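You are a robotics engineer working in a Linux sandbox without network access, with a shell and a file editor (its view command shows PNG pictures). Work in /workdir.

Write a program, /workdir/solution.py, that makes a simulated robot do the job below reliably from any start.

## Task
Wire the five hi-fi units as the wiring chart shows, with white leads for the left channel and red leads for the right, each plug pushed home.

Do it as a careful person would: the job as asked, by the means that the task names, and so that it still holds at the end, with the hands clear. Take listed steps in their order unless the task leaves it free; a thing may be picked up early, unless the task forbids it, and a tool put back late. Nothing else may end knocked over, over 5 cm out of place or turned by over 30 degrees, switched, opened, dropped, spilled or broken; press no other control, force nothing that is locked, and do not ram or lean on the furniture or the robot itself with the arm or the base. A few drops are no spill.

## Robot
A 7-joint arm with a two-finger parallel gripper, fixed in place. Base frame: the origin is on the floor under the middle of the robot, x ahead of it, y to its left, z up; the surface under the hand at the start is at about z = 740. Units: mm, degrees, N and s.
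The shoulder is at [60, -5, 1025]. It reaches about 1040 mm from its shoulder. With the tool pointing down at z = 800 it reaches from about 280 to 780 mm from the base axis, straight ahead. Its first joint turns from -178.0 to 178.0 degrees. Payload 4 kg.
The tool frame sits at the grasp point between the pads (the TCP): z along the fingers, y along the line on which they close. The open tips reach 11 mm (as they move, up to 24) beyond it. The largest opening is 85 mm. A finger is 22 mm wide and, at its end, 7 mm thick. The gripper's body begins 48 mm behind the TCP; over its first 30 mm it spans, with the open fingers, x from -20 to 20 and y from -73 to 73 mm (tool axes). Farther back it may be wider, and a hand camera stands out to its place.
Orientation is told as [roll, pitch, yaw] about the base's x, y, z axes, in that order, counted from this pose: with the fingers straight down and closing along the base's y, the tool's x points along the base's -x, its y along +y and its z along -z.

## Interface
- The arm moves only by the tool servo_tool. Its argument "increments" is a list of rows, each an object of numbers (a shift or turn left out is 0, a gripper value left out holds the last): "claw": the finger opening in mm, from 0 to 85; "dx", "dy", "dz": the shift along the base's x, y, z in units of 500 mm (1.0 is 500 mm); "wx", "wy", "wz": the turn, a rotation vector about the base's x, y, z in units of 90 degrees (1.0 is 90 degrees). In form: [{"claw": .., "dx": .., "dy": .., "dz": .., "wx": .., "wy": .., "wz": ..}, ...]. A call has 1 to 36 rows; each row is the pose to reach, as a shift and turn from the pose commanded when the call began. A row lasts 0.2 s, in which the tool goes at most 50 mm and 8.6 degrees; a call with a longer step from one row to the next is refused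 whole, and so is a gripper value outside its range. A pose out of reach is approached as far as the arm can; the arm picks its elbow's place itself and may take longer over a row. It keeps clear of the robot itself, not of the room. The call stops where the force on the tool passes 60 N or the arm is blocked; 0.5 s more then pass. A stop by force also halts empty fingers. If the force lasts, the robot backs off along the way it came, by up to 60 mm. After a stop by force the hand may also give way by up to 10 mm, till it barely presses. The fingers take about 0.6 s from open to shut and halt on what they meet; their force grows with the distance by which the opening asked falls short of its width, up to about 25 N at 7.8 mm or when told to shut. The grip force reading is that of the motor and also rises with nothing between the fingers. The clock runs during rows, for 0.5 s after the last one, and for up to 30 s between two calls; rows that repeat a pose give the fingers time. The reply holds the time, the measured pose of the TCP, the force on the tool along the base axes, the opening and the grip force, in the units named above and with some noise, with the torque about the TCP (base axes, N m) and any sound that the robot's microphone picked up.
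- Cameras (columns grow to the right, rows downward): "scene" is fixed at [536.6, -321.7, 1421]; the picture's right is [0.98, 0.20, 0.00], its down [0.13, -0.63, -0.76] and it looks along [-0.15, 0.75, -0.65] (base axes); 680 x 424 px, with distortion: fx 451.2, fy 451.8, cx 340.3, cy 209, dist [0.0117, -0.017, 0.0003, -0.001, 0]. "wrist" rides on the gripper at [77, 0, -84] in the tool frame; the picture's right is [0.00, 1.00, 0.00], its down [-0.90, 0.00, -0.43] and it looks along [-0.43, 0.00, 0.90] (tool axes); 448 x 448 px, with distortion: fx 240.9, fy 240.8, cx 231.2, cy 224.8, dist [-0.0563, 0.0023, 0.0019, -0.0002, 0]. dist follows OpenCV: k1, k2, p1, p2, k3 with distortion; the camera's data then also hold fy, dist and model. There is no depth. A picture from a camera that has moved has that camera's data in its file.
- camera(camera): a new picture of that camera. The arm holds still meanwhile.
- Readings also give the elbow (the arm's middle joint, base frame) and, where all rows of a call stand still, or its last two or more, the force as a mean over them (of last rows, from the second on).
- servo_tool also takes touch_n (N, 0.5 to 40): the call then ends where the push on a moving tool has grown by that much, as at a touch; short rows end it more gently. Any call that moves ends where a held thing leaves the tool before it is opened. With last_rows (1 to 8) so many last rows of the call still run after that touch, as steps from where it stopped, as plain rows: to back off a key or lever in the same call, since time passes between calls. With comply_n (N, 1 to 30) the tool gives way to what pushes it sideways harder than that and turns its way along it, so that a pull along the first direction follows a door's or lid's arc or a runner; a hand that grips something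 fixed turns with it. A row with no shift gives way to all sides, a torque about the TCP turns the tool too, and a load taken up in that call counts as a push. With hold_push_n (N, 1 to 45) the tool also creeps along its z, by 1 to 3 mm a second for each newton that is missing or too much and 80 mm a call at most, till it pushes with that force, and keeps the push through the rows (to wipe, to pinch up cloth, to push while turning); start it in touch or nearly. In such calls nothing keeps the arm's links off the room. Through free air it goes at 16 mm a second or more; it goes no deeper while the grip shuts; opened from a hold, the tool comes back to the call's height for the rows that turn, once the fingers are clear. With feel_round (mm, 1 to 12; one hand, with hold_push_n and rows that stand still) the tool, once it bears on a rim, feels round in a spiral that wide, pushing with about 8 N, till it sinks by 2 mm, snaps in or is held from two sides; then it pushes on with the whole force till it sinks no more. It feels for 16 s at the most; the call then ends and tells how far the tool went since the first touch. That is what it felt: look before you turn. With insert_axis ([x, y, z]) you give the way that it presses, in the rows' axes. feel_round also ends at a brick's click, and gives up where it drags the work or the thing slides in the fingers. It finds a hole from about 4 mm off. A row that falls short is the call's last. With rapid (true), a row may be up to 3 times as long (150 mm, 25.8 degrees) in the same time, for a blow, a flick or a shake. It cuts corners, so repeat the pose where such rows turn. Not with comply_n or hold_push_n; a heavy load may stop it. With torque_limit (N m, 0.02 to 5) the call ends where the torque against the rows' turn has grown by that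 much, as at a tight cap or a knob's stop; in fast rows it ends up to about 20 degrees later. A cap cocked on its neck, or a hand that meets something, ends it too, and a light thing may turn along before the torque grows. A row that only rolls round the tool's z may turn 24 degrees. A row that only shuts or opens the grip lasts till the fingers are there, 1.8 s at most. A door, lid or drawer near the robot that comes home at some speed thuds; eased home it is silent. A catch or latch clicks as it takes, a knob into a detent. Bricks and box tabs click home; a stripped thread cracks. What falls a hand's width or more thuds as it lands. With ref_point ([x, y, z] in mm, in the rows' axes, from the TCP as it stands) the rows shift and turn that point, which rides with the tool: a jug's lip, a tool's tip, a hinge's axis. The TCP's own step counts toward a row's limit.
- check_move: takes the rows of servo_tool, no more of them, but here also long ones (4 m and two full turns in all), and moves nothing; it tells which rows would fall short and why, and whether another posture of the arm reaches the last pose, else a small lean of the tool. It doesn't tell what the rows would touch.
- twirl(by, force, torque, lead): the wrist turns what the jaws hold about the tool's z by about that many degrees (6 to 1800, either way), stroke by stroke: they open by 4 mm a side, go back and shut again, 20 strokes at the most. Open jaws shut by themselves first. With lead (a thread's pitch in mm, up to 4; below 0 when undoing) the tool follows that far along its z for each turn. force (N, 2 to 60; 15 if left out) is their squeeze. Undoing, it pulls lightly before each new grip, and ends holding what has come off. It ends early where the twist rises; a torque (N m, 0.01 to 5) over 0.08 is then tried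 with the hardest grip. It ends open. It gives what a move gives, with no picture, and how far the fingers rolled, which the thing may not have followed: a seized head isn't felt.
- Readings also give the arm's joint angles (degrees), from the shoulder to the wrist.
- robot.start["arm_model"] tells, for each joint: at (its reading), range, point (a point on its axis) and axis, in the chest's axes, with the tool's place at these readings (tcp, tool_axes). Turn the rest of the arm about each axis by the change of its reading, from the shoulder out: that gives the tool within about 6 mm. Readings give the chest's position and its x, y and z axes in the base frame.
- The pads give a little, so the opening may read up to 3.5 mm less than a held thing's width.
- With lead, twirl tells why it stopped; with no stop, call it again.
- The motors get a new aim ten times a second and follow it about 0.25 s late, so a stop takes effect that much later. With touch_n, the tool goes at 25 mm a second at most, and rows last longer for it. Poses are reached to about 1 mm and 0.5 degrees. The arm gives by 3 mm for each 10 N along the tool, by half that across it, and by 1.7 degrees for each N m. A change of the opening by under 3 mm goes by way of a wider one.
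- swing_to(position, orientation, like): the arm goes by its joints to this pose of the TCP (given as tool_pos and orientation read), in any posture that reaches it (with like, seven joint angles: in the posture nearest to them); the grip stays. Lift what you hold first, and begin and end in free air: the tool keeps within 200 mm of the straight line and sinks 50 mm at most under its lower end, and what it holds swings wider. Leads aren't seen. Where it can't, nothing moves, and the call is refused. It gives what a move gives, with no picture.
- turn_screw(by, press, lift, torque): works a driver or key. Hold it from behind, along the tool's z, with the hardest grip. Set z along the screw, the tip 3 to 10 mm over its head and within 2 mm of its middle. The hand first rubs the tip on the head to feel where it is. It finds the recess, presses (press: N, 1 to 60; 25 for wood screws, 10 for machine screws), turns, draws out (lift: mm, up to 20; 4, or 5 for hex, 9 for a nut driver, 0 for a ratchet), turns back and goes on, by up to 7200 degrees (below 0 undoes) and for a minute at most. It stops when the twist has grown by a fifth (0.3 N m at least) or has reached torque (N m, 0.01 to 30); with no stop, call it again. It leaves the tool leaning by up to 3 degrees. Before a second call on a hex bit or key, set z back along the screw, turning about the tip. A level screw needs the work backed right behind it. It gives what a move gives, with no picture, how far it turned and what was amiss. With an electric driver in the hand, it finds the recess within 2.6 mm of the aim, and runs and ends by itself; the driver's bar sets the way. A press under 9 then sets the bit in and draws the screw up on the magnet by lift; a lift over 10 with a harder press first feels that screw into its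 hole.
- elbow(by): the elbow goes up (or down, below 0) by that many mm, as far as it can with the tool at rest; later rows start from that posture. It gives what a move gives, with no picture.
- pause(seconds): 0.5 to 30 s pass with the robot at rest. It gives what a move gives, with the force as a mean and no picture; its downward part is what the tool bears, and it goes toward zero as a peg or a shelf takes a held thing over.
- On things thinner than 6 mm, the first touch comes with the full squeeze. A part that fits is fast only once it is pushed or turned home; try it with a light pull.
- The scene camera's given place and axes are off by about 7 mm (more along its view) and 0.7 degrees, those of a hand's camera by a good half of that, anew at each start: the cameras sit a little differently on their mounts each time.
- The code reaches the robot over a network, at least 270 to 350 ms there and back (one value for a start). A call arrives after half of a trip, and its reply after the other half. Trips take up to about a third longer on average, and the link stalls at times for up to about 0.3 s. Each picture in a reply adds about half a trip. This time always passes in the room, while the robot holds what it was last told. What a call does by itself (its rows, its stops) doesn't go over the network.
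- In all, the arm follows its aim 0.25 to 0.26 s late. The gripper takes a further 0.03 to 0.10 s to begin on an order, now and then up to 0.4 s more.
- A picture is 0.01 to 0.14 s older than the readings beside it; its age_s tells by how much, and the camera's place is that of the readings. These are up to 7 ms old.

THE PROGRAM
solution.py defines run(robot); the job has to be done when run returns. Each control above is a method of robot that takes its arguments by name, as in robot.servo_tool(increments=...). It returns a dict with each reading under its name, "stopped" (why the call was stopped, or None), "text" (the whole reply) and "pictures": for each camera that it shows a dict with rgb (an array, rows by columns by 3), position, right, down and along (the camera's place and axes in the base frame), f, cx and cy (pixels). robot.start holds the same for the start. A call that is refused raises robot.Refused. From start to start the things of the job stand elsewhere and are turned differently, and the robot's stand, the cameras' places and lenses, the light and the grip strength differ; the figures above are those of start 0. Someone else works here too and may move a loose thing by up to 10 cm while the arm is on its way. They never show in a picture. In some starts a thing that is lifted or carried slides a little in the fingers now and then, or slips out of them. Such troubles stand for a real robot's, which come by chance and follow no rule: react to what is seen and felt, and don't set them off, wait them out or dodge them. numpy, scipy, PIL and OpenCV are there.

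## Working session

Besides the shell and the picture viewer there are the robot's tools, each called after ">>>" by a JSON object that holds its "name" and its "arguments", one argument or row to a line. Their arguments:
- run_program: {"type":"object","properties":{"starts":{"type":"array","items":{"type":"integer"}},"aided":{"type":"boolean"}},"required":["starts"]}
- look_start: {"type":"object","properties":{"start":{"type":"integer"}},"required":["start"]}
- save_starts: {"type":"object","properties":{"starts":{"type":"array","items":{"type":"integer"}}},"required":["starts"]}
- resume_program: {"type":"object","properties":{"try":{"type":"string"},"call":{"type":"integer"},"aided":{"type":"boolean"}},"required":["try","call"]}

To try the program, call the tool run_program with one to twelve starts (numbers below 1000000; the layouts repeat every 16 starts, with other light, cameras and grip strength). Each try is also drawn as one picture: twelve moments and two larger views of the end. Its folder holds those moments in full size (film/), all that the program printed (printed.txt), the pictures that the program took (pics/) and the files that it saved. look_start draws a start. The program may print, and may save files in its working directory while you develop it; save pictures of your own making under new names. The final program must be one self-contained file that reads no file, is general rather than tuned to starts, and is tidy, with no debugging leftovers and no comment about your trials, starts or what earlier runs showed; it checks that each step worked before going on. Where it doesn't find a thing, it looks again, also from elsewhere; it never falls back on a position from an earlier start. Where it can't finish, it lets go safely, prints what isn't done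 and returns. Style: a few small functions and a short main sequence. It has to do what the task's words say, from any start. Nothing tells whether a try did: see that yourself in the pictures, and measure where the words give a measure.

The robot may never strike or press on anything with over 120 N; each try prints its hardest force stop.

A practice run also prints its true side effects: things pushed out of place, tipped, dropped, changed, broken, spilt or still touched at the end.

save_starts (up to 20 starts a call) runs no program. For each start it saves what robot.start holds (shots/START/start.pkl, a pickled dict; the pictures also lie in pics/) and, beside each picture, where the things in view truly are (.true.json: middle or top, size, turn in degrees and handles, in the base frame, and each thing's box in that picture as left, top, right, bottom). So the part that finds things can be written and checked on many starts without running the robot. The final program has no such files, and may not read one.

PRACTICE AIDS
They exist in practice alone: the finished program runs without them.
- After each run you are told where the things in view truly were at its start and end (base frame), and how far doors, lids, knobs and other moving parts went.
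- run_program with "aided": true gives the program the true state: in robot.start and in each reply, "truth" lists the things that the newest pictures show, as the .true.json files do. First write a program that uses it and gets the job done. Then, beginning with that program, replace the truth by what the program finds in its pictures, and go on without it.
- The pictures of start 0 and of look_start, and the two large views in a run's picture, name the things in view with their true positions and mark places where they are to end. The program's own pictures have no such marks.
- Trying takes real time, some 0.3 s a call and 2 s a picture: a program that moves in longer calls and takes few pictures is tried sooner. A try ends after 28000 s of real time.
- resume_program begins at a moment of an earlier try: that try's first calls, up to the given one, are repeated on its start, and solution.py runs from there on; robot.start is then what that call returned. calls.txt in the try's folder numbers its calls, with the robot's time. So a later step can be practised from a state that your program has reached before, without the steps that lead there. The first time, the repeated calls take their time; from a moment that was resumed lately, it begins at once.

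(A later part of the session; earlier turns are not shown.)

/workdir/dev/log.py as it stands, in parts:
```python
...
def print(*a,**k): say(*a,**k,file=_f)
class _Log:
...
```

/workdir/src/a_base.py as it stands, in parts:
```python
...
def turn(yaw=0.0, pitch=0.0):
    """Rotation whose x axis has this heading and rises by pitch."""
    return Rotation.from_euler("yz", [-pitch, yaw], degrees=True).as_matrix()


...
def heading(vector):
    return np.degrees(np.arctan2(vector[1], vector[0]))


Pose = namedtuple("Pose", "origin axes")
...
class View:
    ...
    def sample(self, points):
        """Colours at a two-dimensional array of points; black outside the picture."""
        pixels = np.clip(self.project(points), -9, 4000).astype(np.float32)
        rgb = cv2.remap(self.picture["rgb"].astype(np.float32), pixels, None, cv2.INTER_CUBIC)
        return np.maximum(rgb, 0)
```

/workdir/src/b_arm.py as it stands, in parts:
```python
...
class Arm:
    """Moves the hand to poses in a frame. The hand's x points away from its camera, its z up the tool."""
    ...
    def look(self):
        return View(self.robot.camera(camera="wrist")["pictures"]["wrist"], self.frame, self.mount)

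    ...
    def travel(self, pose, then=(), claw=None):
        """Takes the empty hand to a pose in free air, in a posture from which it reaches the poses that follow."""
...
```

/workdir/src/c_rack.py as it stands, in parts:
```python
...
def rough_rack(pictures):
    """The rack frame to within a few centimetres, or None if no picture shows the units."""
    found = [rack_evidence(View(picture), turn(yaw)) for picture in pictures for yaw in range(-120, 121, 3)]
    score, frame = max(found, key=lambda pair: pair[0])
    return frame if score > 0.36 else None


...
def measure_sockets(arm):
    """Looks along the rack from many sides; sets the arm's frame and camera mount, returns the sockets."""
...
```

```bash
cd /workdir && cat src/c_rack.py dev/log.py dev/lib.py dev/t_rings.py dev/mont.py; tail -50 solution.py
```

```text
# ---------------------------------------------------------------- the units

def socket_plan():
    """Each socket's name (unit, port, colour) and about where it lies along the rack."""
    plan, y = {}, 0.0
    for unit in UNITS:
        for port, colour in itertools.product(unit.ports, COLOURS):
            plan[unit.name, port, colour] = y
            y -= SOCKET_PITCH
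        y -= UNIT_STEP - SOCKET_PITCH
    middle = min(plan.values()) / 2
    return {name: y - middle for name, y in plan.items()}


def paint(rgb, hue):
    """How much each pixel looks like strong paint of this hue, or like black for no hue."""
    h, s, v = np.moveaxis(cv2.cvtColor(rgb / 255, cv2.COLOR_RGB2HSV), -1, 0)
    if hue is None:
        return ramp(v, 0.36, 0.24) * ramp(s, 0.5, 0.35) * (v > 0.01)
    return ramp(abs(wrap(h - hue)), 28, 16) * ramp(s, 0.33, 0.48) * ramp(v, 0.04, 0.1)


def rack_evidence(view, axes, cell=6.0):
    """For rack origins on a grid with these axes: how well the units' colours fit the view."""
    places = grid([380.0, -900.0, 0.0], [cell, 0, 0], [0, cell, 0], 80, 300) @ axes.T
    top, front, ground = (view.sample(places + UP * (TABLE + h)) for h in (UNIT_HEIGHT, 14.0, 0.0))
    total = 0.0
    for unit in UNITS[:-1]:
        ys = [y for name, y in socket_plan().items() if name[0] == unit.name]
        width = round((np.ptp(ys) + 40) / cell)
        for rgb, x, depth, weight in ((top, UNIT_DEPTH / 2, UNIT_DEPTH, 0.18), (front, 0, cell, 0.07),
                                      (ground, -40, 60, -0.15)):
            share = ndimage.uniform_filter(paint(rgb, unit.hue), (round(depth / cell), width))
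            total = total + weight * ndimage.shift(share, (-x / cell, -np.mean(ys) / cell), order=1)
    at = np.unravel_index(np.argmax(total), total.shape)
    return total[at], Pose(places[at], axes)


def rough_rack(pictures):
    """The rack frame to within a few centimetres, or None if no picture shows the units."""
    found = [rack_evidence(View(picture), turn(yaw)) for picture in pictures for yaw in range(-120, 121, 3)]
    score, frame = max(found, key=lambda pair: pair[0])
    return frame if score > 0.36 else None


def centre_ring(view, centre):
    """Fits the rim of a socket's coloured ring: its middle in space, or None if it is not round."""
    angles = np.radians(np.arange(0, 360, 7.5))
    spokes = np.column_stack([0 * angles, np.cos(angles), np.sin(angles)])
    basis = np.column_stack([np.ones_like(angles), spokes[:, 1:], np.cos(2 * angles), np.sin(2 * angles)])
    radii = np.arange(7.5, 14.5, 0.125)
    for _ in range(3):
        level = view.sample(centre + spokes[:, None] * radii[:, None])[..., 0]
        fall = -ndimage.gaussian_filter1d(level, 3, axis=1, order=1)
        fall = np.maximum(fall - 0.5 * fall.max(1, keepdims=True), 0) + 1e-9
        rim = fall @ radii / fall.sum(1)
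        shape = np.linalg.lstsq(basis, rim, rcond=None)[0]
        centre = view.eye + (centre + [0, shape[1], shape[2]] - view.eye) * RING_RADIUS / shape[0]
    return centre if np.std(basis @ shape - rim) < 0.3 and np.median(np.ptp(level, axis=1)) > 10 else None


def find_rings(view, planes):
    """(middle, colour) of the socket rings that the view shows near these planes x = const."""
    radius = np.hypot(*np.mgrid[-15:16, -15:16])
    pattern = (ramp(radius, 3.2, 4.2) - 0.75 * ramp(radius, RING_RADIUS - 0.5, RING_RADIUS + 0.5))
    guesses, rings = [], []
    for x in planes:
        face = grid([x, view.eye[1] - 250, TABLE - 15], UP, [0, 1, 0], 100, 500)
        match = cv2.matchTemplate(view.sample(face)[..., 0].copy(), pattern.astype(np.float32), cv2.TM_CCOEFF_NORMED)
        guesses += [(match[i, j], face[i + 15, j + 15]) for i, j in peaks(match, 0.7, 11)]
    for _, guess in sorted(guesses, key=lambda pair: -pair[0]):
        if all(np.linalg.norm(view.project(guess) - view.project(ring)) > 8 for ring, _ in rings):
            centre = centre_ring(view, guess)
            if centre is not None:
                r, g, _ = view.sample(centre + np.array([[[0, 7.0, 0], [0, -7.0, 0]]]))[0].mean(0)
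                rings.append((centre, "red" if r > 1.7 * g else "white"))
    return rings


def rack_from_rings(rings):
    """The rack frame that lays the plan of the sockets onto these rings."""
    points = np.array([point for point, _ in rings])
    line = least_squares(lambda k: np.polyval(k, points[:, 1]) - points[:, 0], [0, 0], loss="cauchy", f_scale=3).x
    axes = turn(-np.degrees(np.arctan(line[0])))
    along = points @ axes[:, 1]

    def misfit(shift):
        return sum(min(min(abs(y + shift - seen) for name, y in socket_plan().items() if name[2] == colour), 10)
                   for seen, (_, colour) in zip(along, rings))

    shift = min(np.arange(-150, 150.0), key=misfit)
    return Pose(axes @ [line[1] * axes[0, 0], shift, 0], axes)


def adjust(sightings, frame):
    """From rings seen in many pictures: the rack frame, the camera's mount and the sockets."""
    plan = socket_plan()

    def unpack(v):
        rack = compose(frame, Pose(np.array([v[6], 0, 0]), turn(v[7])))
        return rack, v[:6], {name: np.array([0, y, v[8]]) for name, y in zip(plan, v[9:])}

    def misses(v):
        rack, mount, sockets = unpack(v)
        errors = [View(picture, rack, mount).project(np.array([sockets[name] for name in seen])) - list(seen.values())
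                  for picture, seen in sightings if seen]
        return np.concatenate([np.ravel(np.vstack(errors)), v[:3] / 40, v[3:6] / 4])

    fit = least_squares(misses, [0.0] * 8 + [TABLE + SOCKET_HEIGHT, *plan.values()], loss="soft_l1", f_scale=0.3)
    if np.median(abs(fit.fun)) > 0.4:
        raise Trouble("the views of the sockets do not agree")
    return unpack(fit.x)


def name_rings(view, planes):
    """Where in the picture the view shows each socket."""
    return {name: view.project(point) for point, colour in find_rings(view, planes)
            for name, y in socket_plan().items()
            if name[2] == colour and abs(point[1] - y) < 13 and abs(point[0]) < 15}


def view_sockets(arm, y, yaw, pitch):
    axes = turn(yaw, pitch)
    eye = [0, y, TABLE + SOCKET_HEIGHT] - 190 * axes @ turn(0, -69)[:, 0]
    arm.travel(Pose(eye - axes @ CAMERA_ON_HAND, axes))
    return arm.look().picture


def measure_sockets(arm):
    """Looks along the rack from many sides; sets the arm's frame and camera mount, returns the sockets."""
    pictures = [view_sockets(arm, y, 0, 32) for y in (-210, 0, 210)]
    rings = [ring for picture in pictures for ring in find_rings(View(picture, arm.frame), range(-50, 51, 10))]
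    if len(rings) < 8:
        raise Trouble("too few sockets are in sight")
    arm.frame = compose(arm.frame, rack_from_rings(rings))
    rounds = [[(150, -22, 5), (90, 22, 32), (0, 0, 0), (-90, -22, 32), (-150, 22, 5)],
              [(-260, 0, 25), (-110, 0, 25), (110, 0, 25), (260, 0, 25)]]
    for stations in rounds:
        pictures += [view_sockets(arm, *station) for station in stations]
        sightings = [(picture, name_rings(View(picture, arm.frame), (-6, 0, 6))) for picture in pictures]
        if all(any(name in seen for _, seen in sightings) for name in socket_plan()):
            arm.frame, arm.mount, sockets = adjust(sightings, arm.frame)
            return sockets
    raise Trouble("some sockets are not in sight")


# ---- development only: logs calls
import pickle as _pk, time as _tm
_f=open('log.txt','w',buffering=1); say=print
def print(*a,**k): say(*a,**k,file=_f)
class _Log:
    def __init__(s,r): s._r=r; s.start=r.start; s.Refused=r.Refused; s.n=0; s.pics=[]
    def __getattr__(s,k):
        f=getattr(s._r,k)
        def g(**a):
            t=_tm.time(); r=f(**a)
            if k!='check_move': s.n+=1
            if k=='camera': s.pics.append(s.n); print('  #%d pic'%s.n)
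            elif k=='check_move':
                if 'every row' not in r['text']: print('  check:',r['text'].replace('\n',' | ')[:300])
            else:
                x=[l for l in r['text'].split('\n') if l.startswith(('stopped','heard')) or ':' not in l or l.split(':')[0] not in ('time_s','tool_pos','orientation','contact_force','torque','finger_gap','gripper_force','joint angles','elbow',"joints allow a turn about the tool's z of",'chest position','chest axes','mean force')]
                print('  #%d %s t=%.0f'%(s.n,k,r['time_s']),r['tool_pos'],r['orientation'],'F',r.get('mean force',r['contact_force']),'gap',r['finger_gap'],'q',[int(q) for q in r['joint angles']],' | '.join(x)[:200])
            return r
        return g
import numpy as np, cv2, pickle, json
def load(i): return pickle.load(open(f'/workdir/shots/{i}/start.pkl','rb'))
def loadpic(path):
    d=json.load(open(path.replace('.png','.json')))
    d={k:(np.array(v) if isinstance(v,list) else v) for k,v in d.items()}
    d['rgb']=cv2.imread(path)[:,:,::-1].copy()
    return d
def project(p,X):
    X=np.asarray(X,float)-p['position']
    z=X@p['along']; x=X@p['right']/z; y=X@p['down']/z
    k1,k2,p1,p2,k3=p['dist']; r=x*x+y*y; g=1+k1*r+k2*r*r+k3*r**3
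    u=x*g+2*p1*x*y+p2*(r+2*x*x); v=y*g+p1*(r+2*y*y)+2*p2*x*y
    out=np.stack([u*p['f']+p['cx'],v*p['fy']+p['cy']],-1)
    out[(z<=1)|(r>2.5)]=-1e4
    return out
def ray(p,uv):
    K=np.array([[p['f'],0,p['cx']],[0,p['fy'],p['cy']],[0,0,1]])
    n=cv2.undistortPoints(np.asarray(uv,float).reshape(-1,1,2),K,np.array(p['dist'],float)).reshape(-1,2)
    d=n[:,:1]*p['right']+n[:,1:]*p['down']+p['along']
    return d/np.linalg.norm(d,axis=1,keepdims=True)
def onz(p,uv,z):
    d=ray(p,uv); return p['position']+d*((z-p['position'][2])/d[:,2:])
def ortho(p,o,ex,ey,w,h,s=1.0):
    a,b=np.meshgrid(np.arange(w)*s,np.arange(h)*s)
    X=np.asarray(o,float)+a[...,None]*np.asarray(ex,float)+b[...,None]*np.asarray(ey,float)
    uv=project(p,X).astype(np.float32)
    return cv2.remap(p['rgb'],uv[...,0],uv[...,1],cv2.INTER_CUBIC)
def save(n,im): cv2.imwrite('/workdir/pics/'+n,np.ascontiguousarray(im[:,:,::-1]) if im.ndim==3 else im)
from scipy.spatial.transform import Rotation as Rot
def corr(p,m):
    m=np.array(m,float)
    A=np.c_[p['right'],p['down'],p['along']]
    B=A@Rot.from_rotvec(m[3:],degrees=True).as_matrix()
    return dict(p,position=p['position']+A@m[:3],right=B[:,0],down=B[:,1],along=B[:,2])
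M5=[-0.756,-1.817,5.439,-0.04,0.409,0.387]
import sys,time,glob,re; sys.path.insert(0,'/workdir/dev')
import lib
exec(open('/workdir/src/a_base.py').read()+open('/workdir/src/c_rack.py').read())
for run in sys.argv[1:]:
    F=sorted(glob.glob(f'/workdir/runs/{run}/pics/*wrist.png'))[1:]
    l=open(f'/workdir/runs/{run}/log.txt').readline(); n=[float(x) for x in re.findall(r'-?\d+\.?\d*',l)]
    fr=Pose(np.array(n[:3]),turn(n[3]))
    rings=[r for f in F[:3] for r in find_rings(View(lib.loadpic(f),fr),range(-50,51,10))]
    print(sorted([(int(p[1]),int(p[0]),c[0]) for p,c in rings]))
    p=rack_from_rings(rings); print(p.origin,heading(p.axes[:,0])); fr=compose(fr,p)
    for f in F[:12]:
        v=View(lib.loadpic(f),fr); r=find_rings(v,(-6,0,6)); print(sorted([(int(p[1]),int(p[0]),c[0]) for p,c in r]),len(name_rings(v,(-6,0,6))))
print(np.round(list(socket_plan().values())))
import sys,cv2,numpy as np
# mont.py out cols scale files...
out,cols,sc=sys.argv[1],int(sys.argv[2]),float(sys.argv[3])
ims=[]
for f in sys.argv[4:]:
    im=cv2.imread(f); im=cv2.resize(im,None,fx=sc,fy=sc,interpolation=cv2.INTER_CUBIC if sc>1 else cv2.INTER_AREA)
    cv2.putText(im,f.split('/')[-1][:-4],(4,14),0,.45,(0,255,255),1); ims.append(im)
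H=max(i.shape[0] for i in ims);W=max(i.shape[1] for i in ims)
rows=-(-len(ims)//cols); M=np.zeros((H*rows,W*cols,3),np.uint8)
for k,i in enumerate(ims): M[k//cols*H:k//cols*H+i.shape[0],k%cols*W:k%cols*W+i.shape[1]]=i
cv2.imwrite('/workdir/pics/'+out,M)
def measure_sockets(arm):
    """Looks along the rack from many sides; sets the arm's frame and camera mount, returns the sockets."""
    pictures = [view_sockets(arm, y, 0, 32) for y in (-210, 0, 210)]
    rings = [ring for picture in pictures for ring in find_rings(View(picture, arm.frame), range(-50, 51, 10))]
    if len(rings) < 8:
        raise Trouble("too few sockets are in sight")
    arm.frame = compose(arm.frame, rack_from_rings(rings))
    rounds = [[(150, -22, 5), (90, 22, 32), (0, 0, 0), (-90, -22, 32), (-150, 22, 5)],
              [(-260, 0, 25), (-110, 0, 25), (110, 0, 25), (260, 0, 25)]]
    for stations in rounds:
        pictures += [view_sockets(arm, *station) for station in stations]
        sightings = [(picture, name_rings(View(picture, arm.frame), (-6, 0, 6))) for picture in pictures]
        if all(any(name in seen for _, seen in sightings) for name in socket_plan()):
            arm.frame, arm.mount, sockets = adjust(sightings, arm.frame)
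            return sockets
    raise Trouble("some sockets are not in sight")


# ---- development only: logs calls
import pickle as _pk, time as _tm
_f=open('log.txt','w',buffering=1); say=print
def print(*a,**k): say(*a,**k,file=_f)
class _Log:
    def __init__(s,r): s._r=r; s.start=r.start; s.Refused=r.Refused; s.n=0; s.pics=[]
    def __getattr__(s,k):
        f=getattr(s._r,k)
        def g(**a):
            t=_tm.time(); r=f(**a)
            if k!='check_move': s.n+=1
            if k=='camera': s.pics.append(s.n); print('  #%d pic'%s.n)
            elif k=='check_move':
                if 'every row' not in r['text']: print('  check:',r['text'].replace('\n',' | ')[:300])
            else:
                x=[l for l in r['text'].split('\n') if l.startswith(('stopped','heard')) or ':' not in l or l.split(':')[0] not in ('time_s','tool_pos','orientation','contact_force','torque','finger_gap','gripper_force','joint angles','elbow',"joints allow a turn about the tool's z of",'chest position','chest axes','mean force')]
                print('  #%d %s t=%.0f'%(s.n,k,r['time_s']),r['tool_pos'],r['orientation'],'F',r.get('mean force',r['contact_force']),'gap',r['finger_gap'],'q',[int(q) for q in r['joint angles']],' | '.join(x)[:200])
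            return r
        return g
def run(robot):
    robot=_Log(robot); arm=Arm(robot)
    arm.frame=rough_rack(list(robot.start['pictures'].values()))
    print('rough',arm.frame.origin.round(1),heading(arm.frame.axes[:,0]))
    arm.travel(Pose(np.array([-150,0,1000.]),turn(0,0)))
    sockets=measure_sockets(arm)
    say('RACK',arm.frame.origin.round(1),round(heading(arm.frame.axes[:,0]),2),'mount',arm.mount.round(2),'z',round(list(sockets.values())[0][2],2))
    V=[]
    for y in (-240,0,240):
        arm.travel(Pose(np.array([-150,y,960.]),turn(0,0))); V.append(arm.look().picture)
    for y in (330,110,-110,-330):
        arm.travel(Pose(np.array([-60,y,880.]),turn(0,5))); V.append(arm.look().picture)
    _pk.dump(dict(frame=tuple(arm.frame),mount=arm.mount,sockets=sockets,V=V),open('d.pkl','wb'))
```

View /workdir/start0/pics/000_scene.png

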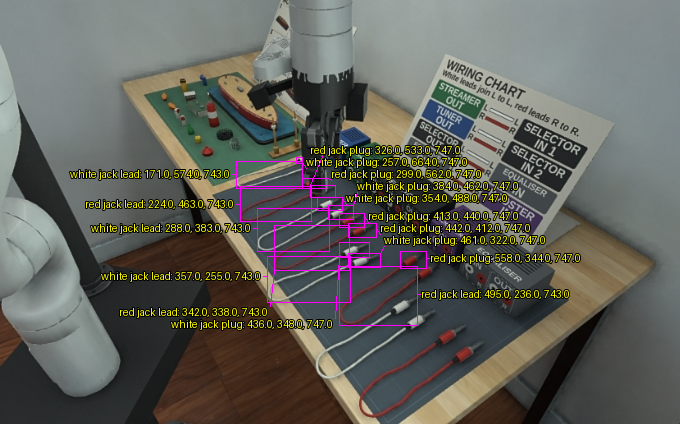

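```bash
cd /workdir && ls runs/008_start9/pics | head -40; python3 dev/mont.py m.png 3 1 $(ls runs/008_start9/pics/*wrist.png | sed -n 2,10p)
```

```text
000_scene.json
000_scene.png
000_wrist.json
000_wrist.png
007_wrist.json
007_wrist.png
010_wrist.json
010_wrist.png
014_wrist.json
014_wrist.png
018_wrist.json
018_wrist.png
021_wrist.json
021_wrist.png
025_wrist.json
025_wrist.png
028_wrist.json
028_wrist.png
032_wrist.json
032_wrist.png
036_wrist.json
036_wrist.png
039_wrist.json
039_wrist.png
043_wrist.json
043_wrist.png
046_wrist.json
046_wrist.png
```

View /workdir/pics/m.png

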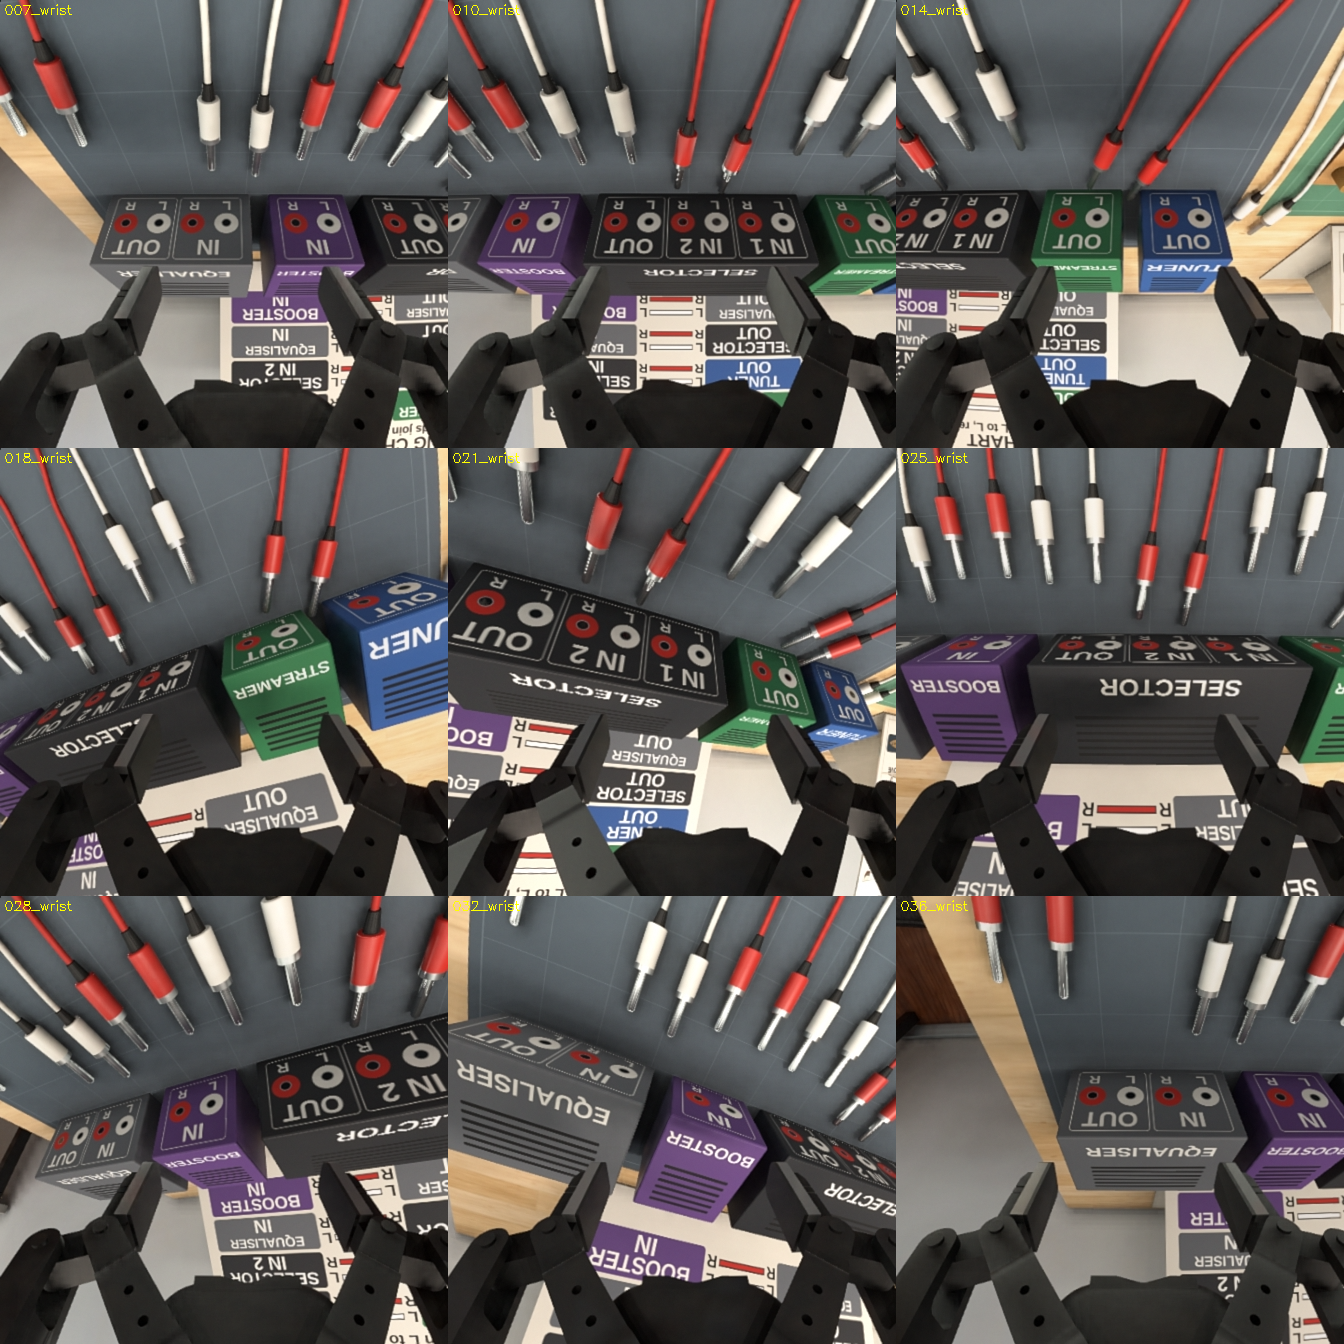

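```bash
cd /workdir && python3 - <<'E'
import re
s=open('src/c_rack.py').read()
s=s.replace('''def centre_ring(view, centre):''','''def ring_level(rgb):
    """High on white and on red, low on the units' panels."""
    return rgb[..., 0] + 1.5 * np.maximum(rgb[..., 0] - rgb[..., 1:].max(-1), 0)


def centre_ring(view, centre):''')
s=s.replace("level = view.sample(centre + spokes[:, None] * radii[:, None])[..., 0]","level = ring_level(view.sample(centre + spokes[:, None] * radii[:, None]))")
s=s.replace("view.sample(face)[..., 0].copy()","ring_level(view.sample(face))")
open('src/c_rack.py','w').write(s)
E
python3 dev/t_rings.py 008_start9 008_start3
```

```text
[(-302, 29, 'r'), (-271, 28, 'w'), (-241, 29, 'r'), (-211, 28, 'w'), (-151, 29, 'r'), (-148, 30, 'r'), (-120, 28, 'w'), (-119, 29, 'w'), (-58, 28, 'r'), (-57, 28, 'r'), (-28, 28, 'w'), (-28, 28, 'w'), (1, 29, 'r'), (31, 27, 'w'), (31, 28, 'w'), (61, 27, 'r'), (62, 29, 'r'), (92, 26, 'w'), (92, 28, 'w'), (151, 32, 'r'), (158, 33, 'r'), (183, 28, 'w'), (183, 28, 'w'), (246, 34, 'r'), (275, 29, 'w')]
[ 28.97643053 -12.98496846   0.        ] 0.029725665641185457
[(-289, 0, 'r'), (-258, 0, 'w'), (-228, 0, 'r'), (-198, 0, 'w'), (-135, 1, 'r'), (-106, 0, 'w'), (-44, 0, 'r'), (-15, 0, 'w')] 8
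[(-138, 0, 'r'), (-107, 0, 'w'), (-45, 0, 'r'), (-15, 0, 'w'), (14, 0, 'r'), (44, 0, 'w'), (75, 0, 'r'), (105, 0, 'w'), (171, 4, 'r'), (196, 0, 'w')] 10
[(44, -1, 'w'), (74, -1, 'r'), (105, -2, 'w'), (164, 3, 'r'), (196, 0, 'w'), (259, 5, 'r'), (288, 0, 'w')] 7
[(-36, -6, 'r'), (-13, -4, 'w'), (17, -4, 'r'), (43, -3, 'w'), (73, -3, 'r'), (103, -3, 'w'), (163, 0, 'r'), (194, -2, 'w'), (258, 0, 'r'), (287, 0, 'w')] 10
[(-43, -3, 'r'), (-13, -2, 'w'), (16, -2, 'r'), (46, -3, 'w'), (77, -2, 'r'), (106, -3, 'w'), (172, 1, 'r'), (198, -2, 'w'), (270, 3, 'r')] 9
[(-134, -5, 'r'), (-44, -5, 'r'), (-15, -4, 'w'), (14, -4, 'r'), (44, -4, 'w'), (167, -3, 'r')] 6
[(-261, 0, 'w'), (-232, 0, 'r'), (-201, 0, 'w'), (-141, 1, 'r'), (-110, 0, 'w'), (-48, 0, 'r'), (-18, 0, 'w'), (12, 0, 'r'), (42, 0, 'w')] 9
[(-286, -6, 'r'), (-256, -6, 'w'), (-226, -6, 'r'), (-196, -5, 'w'), (-135, -5, 'r'), (-104, -4, 'w'), (-45, -6, 'r'), (-14, -5, 'w'), (10, -7, 'r'), (42, -6, 'w')] 10
[(-288, -1, 'r'), (-257, -2, 'w'), (-227, -1, 'r'), (-197, -1, 'w'), (-134, 0, 'r'), (-105, 0, 'w')] 6
[(-258, -2, 'w'), (-229, -1, 'r'), (-198, -1, 'w'), (-137, 0, 'r'), (-106, -1, 'w'), (-45, -1, 'r'), (-15, -1, 'w'), (15, -1, 'r'), (44, -1, 'w')] 9
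[(-45, -1, 'r'), (-15, -1, 'w'), (14, -1, 'r'), (45, -2, 'w'), (74, -1, 'r'), (104, -1, 'w'), (167, 2, 'r'), (196, 0, 'w'), (263, 4, 'r')] 9
[(105, -2, 'w'), (163, 2, 'r'), (196, -1, 'w'), (257, 3, 'r'), (287, 0, 'w')] 5
[(-274, 13, 'r'), (-244, 12, 'w'), (-214, 13, 'r'), (-184, 12, 'w'), (-125, 16, 'r'), (-120, 17, 'r'), (-93, 12, 'w'), (-92, 13, 'w'), (-31, 12, 'r'), (-31, 13, 'r'), (-1, 11, 'w'), (27, 12, 'r'), (28, 12, 'r'), (57, 12, 'w'), (59, 10, 'w'), (88, 11, 'r'), (88, 13, 'r'), (117, 12, 'w'), (118, 11, 'w'), (178, 16, 'r'), (209, 12, 'w'), (274, 20, 'r'), (301, 12, 'w')]
[12.88673747 13.02362601  0.        ] 0.10494662545097325
[(-287, 0, 'r'), (-257, 0, 'w'), (-227, 0, 'r'), (-197, 0, 'w'), (-133, 4, 'r'), (-105, 0, 'w'), (-44, 0, 'r')] 7
[(-138, 2, 'r'), (-106, 0, 'w'), (-44, 0, 'r'), (-14, -1, 'w'), (15, 0, 'r'), (44, 0, 'w'), (75, 0, 'r'), (104, 0, 'w')] 8
[(14, 0, 'r'), (46, -2, 'w'), (75, 0, 'r'), (105, -1, 'w'), (165, 4, 'r'), (196, 0, 'w'), (261, 8, 'r'), (288, 0, 'w')] 8
[(-32, -7, 'r'), (-9, -5, 'w'), (19, -5, 'r'), (46, -4, 'w'), (74, -3, 'r'), (104, -4, 'w'), (164, 0, 'r'), (194, -2, 'w'), (260, 1, 'r'), (285, -2, 'w')] 10
[(-41, 0, 'r'), (-11, 0, 'w'), (18, 0, 'r'), (48, 0, 'w'), (78, 0, 'r'), (107, 0, 'w'), (174, 5, 'r'), (199, 0, 'w'), (276, 10, 'r')] 8
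[(-136, -2, 'r'), (-104, -3, 'w'), (-44, -3, 'r'), (-14, -2, 'w'), (44, -2, 'w'), (73, -3, 'r'), (104, -2, 'w'), (167, -1, 'r')] 8
[(-259, -2, 'w'), (-231, -1, 'r'), (-199, -2, 'w'), (-141, 1, 'r'), (-108, -1, 'w'), (-47, 0, 'r'), (-17, -1, 'w'), (12, 0, 'r'), (42, -1, 'w')] 9
[(-284, -2, 'r'), (-255, -2, 'w'), (-225, -2, 'r'), (-195, -2, 'w'), (-132, 0, 'r'), (-103, -2, 'w'), (-44, -3, 'r'), (-14, -2, 'w'), (11, -4, 'r'), (41, -3, 'w')] 10
[(-287, 0, 'r'), (-257, 0, 'w'), (-227, 0, 'r'), (-197, 0, 'w'), (-133, 3, 'r'), (-106, 0, 'w')] 6
[(-257, -1, 'w'), (-228, 0, 'r'), (-197, -1, 'w'), (-136, 2, 'r'), (-106, 0, 'w'), (-45, 0, 'r'), (-15, -1, 'w'), (15, 0, 'r'), (44, 0, 'w')] 9
[(-44, -1, 'r'), (-13, -1, 'w'), (15, -1, 'r'), (45, -1, 'w'), (75, 0, 'r'), (105, -1, 'w'), (168, 4, 'r'), (196, 0, 'w'), (266, 8, 'r')] 9
[(106, -1, 'w'), (164, 3, 'r'), (197, 0, 'w'), (258, 6, 'r'), (288, 0, 'w')] 5
[ 288.  258.  196.  166.  105.   75.   45.   15.  -15.  -45. -106. -136.
 -198. -228. -258. -288.]
```

```bash
cd /workdir && python3 - <<'E'
s=open('src/c_rack.py').read()
s=s.replace('''def ring_level(rgb):
    """High on white and on red, low on the units' panels."""
    return rgb[..., 0] + 1.5 * np.maximum(rgb[..., 0] - rgb[..., 1:].max(-1), 0)


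''','')
s=s.replace("""        level = ring_level(view.sample(centre + spokes[:, None] * radii[:, None]))
""","""        rgb = view.sample(centre + spokes[:, None] * radii[:, None])
        contrast = np.median(rgb[:, 0] - rgb[:, -1], axis=0)
        level = rgb @ contrast / (np.linalg.norm(contrast) + 1e-6)
""")
s=s.replace("""        match = cv2.matchTemplate(ring_level(view.sample(face)), pattern""","""        rgb = view.sample(face)
        level = rgb[..., 0] + 1.5 * np.maximum(rgb[..., 0] - rgb[..., 1:].max(-1), 0)
        match = cv2.matchTemplate(level, pattern""")
open('src/c_rack.py','w').write(s)
E
python3 dev/t_rings.py 008_start9 008_start3 | cut -c1-220
```

```text
[(-303, 30, 'r'), (-271, 28, 'w'), (-241, 30, 'r'), (-211, 28, 'w'), (-151, 29, 'r'), (-148, 30, 'r'), (-119, 27, 'w'), (-119, 28, 'w'), (-58, 27, 'r'), (-58, 27, 'r'), (-28, 28, 'w'), (-28, 28, 'w'), (1, 28, 'r'), (31, 
[ 28.59113799 -12.92676339   0.        ] 0.14684920481798158
[(-290, 1, 'r'), (-258, -1, 'w'), (-229, 1, 'r'), (-198, 0, 'w'), (-135, 1, 'r'), (-106, 0, 'w'), (-45, -1, 'r'), (-14, 0, 'w')] 8
[(-138, 0, 'r'), (-106, -1, 'w'), (-45, 0, 'r'), (-15, 0, 'w'), (14, 0, 'r'), (44, 0, 'w'), (75, 0, 'r'), (104, 0, 'w'), (167, 1, 'r'), (196, 0, 'w')] 10
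[(44, 0, 'w'), (75, -1, 'r'), (105, -2, 'w'), (165, 0, 'r'), (196, 0, 'w'), (258, 1, 'r'), (287, 0, 'w')] 7
[(-13, -4, 'w'), (14, -3, 'r'), (43, -2, 'w'), (72, -1, 'r'), (103, -2, 'w'), (164, -1, 'r'), (194, -1, 'w'), (255, -1, 'r'), (285, 0, 'w')] 9
[(-42, -4, 'r'), (-13, -2, 'w'), (16, -3, 'r'), (46, -3, 'w'), (76, -2, 'r'), (106, -2, 'w'), (169, -1, 'r'), (198, -2, 'w'), (262, 0, 'r')] 9
[(-131, -6, 'r'), (-15, -3, 'w'), (14, -3, 'r'), (44, -3, 'w')] 4
[(-261, 0, 'w'), (-233, 0, 'r'), (-200, 0, 'w'), (-141, 1, 'r'), (-109, 0, 'w'), (-48, 0, 'r'), (-18, 0, 'w'), (11, 0, 'r'), (41, 0, 'w')] 9
[(-285, -7, 'r'), (-256, -6, 'w'), (-226, -6, 'r'), (-196, -5, 'w'), (-135, -5, 'r'), (-104, -4, 'w'), (-43, -4, 'r'), (-13, -4, 'w'), (43, -5, 'w')] 9
[(-288, 0, 'r'), (-257, -2, 'w'), (-227, 0, 'r'), (-198, -2, 'w'), (-134, 0, 'r'), (-106, -1, 'w')] 6
[(-290, -1, 'r'), (-258, -2, 'w'), (-230, 0, 'r'), (-198, -1, 'w'), (-137, 0, 'r'), (-106, -1, 'w'), (-45, -1, 'r'), (-15, 0, 'w'), (14, -1, 'r'), (44, -1, 'w')] 10
[(-45, -1, 'r'), (-15, -1, 'w'), (14, 0, 'r'), (44, -1, 'w'), (74, 0, 'r'), (104, -1, 'w'), (166, 0, 'r'), (196, 0, 'w'), (259, 1, 'r')] 9
[(105, -2, 'w'), (165, 0, 'r'), (196, -1, 'w'), (257, 0, 'r'), (287, 0, 'w')] 5
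[(-275, 15, 'r'), (-244, 12, 'w'), (-214, 15, 'r'), (-184, 12, 'w'), (-125, 15, 'r'), (-121, 16, 'r'), (-93, 12, 'w'), (-92, 13, 'w'), (-32, 12, 'r'), (-31, 11, 'r'), (-1, 11, 'w'), (27, 12, 'r'), (28, 12, 'r'), (57, 12,
[12.86688721 13.03997826  0.        ] 0.1777426227684394
[(-288, 1, 'r'), (-257, -1, 'w'), (-227, 1, 'r'), (-197, 0, 'w'), (-134, 3, 'r'), (-105, 0, 'w'), (-45, 0, 'r')] 7
[(-138, 1, 'r'), (-106, 0, 'w'), (-44, 0, 'r'), (-14, -1, 'w'), (15, 0, 'r'), (44, 0, 'w'), (75, 0, 'r'), (104, 0, 'w')] 8
[(14, 0, 'r'), (46, -2, 'w'), (75, 0, 'r'), (105, -1, 'w'), (166, 0, 'r'), (196, 0, 'w'), (259, 2, 'r'), (288, 0, 'w')] 8
[(-9, -5, 'w'), (16, -3, 'r'), (46, -4, 'w'), (104, -3, 'w'), (164, -2, 'r'), (194, -2, 'w'), (256, -1, 'r'), (285, -1, 'w')] 8
[(-41, -1, 'r'), (-11, 0, 'w'), (18, 0, 'r'), (48, 0, 'w'), (78, 0, 'r'), (107, 0, 'w'), (170, 1, 'r'), (199, 0, 'w'), (263, 2, 'r')] 9
[(-131, -4, 'r'), (-104, -3, 'w'), (-44, -2, 'r'), (-14, -2, 'w'), (44, -2, 'w'), (104, -2, 'w')] 6
[(-258, -3, 'w'), (-231, -1, 'r'), (-199, -2, 'w'), (-140, 0, 'r'), (-108, -2, 'w'), (-47, -1, 'r'), (-17, -1, 'w'), (12, -1, 'r'), (42, -1, 'w')] 9
[(-284, -3, 'r'), (-255, -2, 'w'), (-225, -2, 'r'), (-195, -2, 'w'), (-133, -2, 'r'), (-103, -2, 'w'), (-14, -2, 'w'), (41, -3, 'w')] 8
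[(-288, 1, 'r'), (-257, -1, 'w'), (-227, 1, 'r'), (-197, 0, 'w'), (-133, 2, 'r'), (-106, 0, 'w')] 6
[(-290, 0, 'r'), (-257, -1, 'w'), (-229, 0, 'r'), (-197, -2, 'w'), (-136, 1, 'r'), (-106, 0, 'w'), (-45, -1, 'r'), (-15, -1, 'w'), (15, 0, 'r'), (44, 0, 'w')] 10
[(-44, -1, 'r'), (-13, -1, 'w'), (15, -1, 'r'), (45, -1, 'w'), (75, 0, 'r'), (105, 0, 'w'), (166, 0, 'r'), (196, 0, 'w'), (260, 2, 'r')] 9
[(107, -1, 'w'), (166, 0, 'r'), (197, 0, 'w'), (258, 2, 'r'), (288, 0, 'w')] 5
[ 288.  258.  196.  166.  105.   75.   45.   15.  -15.  -45. -106. -136.
 -198. -228. -258. -288.]
```

```bash
cd /workdir && cat > dev/run_collect.py <<'E'
def run(robot):
    robot=_Log(robot); arm=Arm(robot)
    arm.frame=rough_rack(list(robot.start['pictures'].values()))
    print('rough',arm.frame.origin.round(1),heading(arm.frame.axes[:,0]))
    arm.travel(Pose(np.array([-150,0,1000.]),turn(0,0)))
    sockets=measure_sockets(arm)
    say('RACK',arm.frame.origin.round(1),round(heading(arm.frame.axes[:,0]),2),'mount',arm.mount.round(2),'z',round(list(sockets.values())[0][2],2))
    V=[]
    for y in (-260,0,260):
        arm.travel(Pose(np.array([-160,y,940.]),turn(0,0))); V.append(arm.look().picture)
    for y in (330,110,-110,-330):
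        try: arm.travel(Pose(np.array([-90,y,850.]),turn(0,8))); V.append(arm.look().picture)
        except Trouble as t: say('unreachable',y)
    _pk.dump(dict(frame=tuple(arm.frame),mount=arm.mount,sockets=sockets,V=V),open('d.pkl','wb'))
E
cat src/a_base.py src/b_arm.py src/c_rack.py dev/log.py dev/run_collect.py > solution.py
```

```text
(no output)
```

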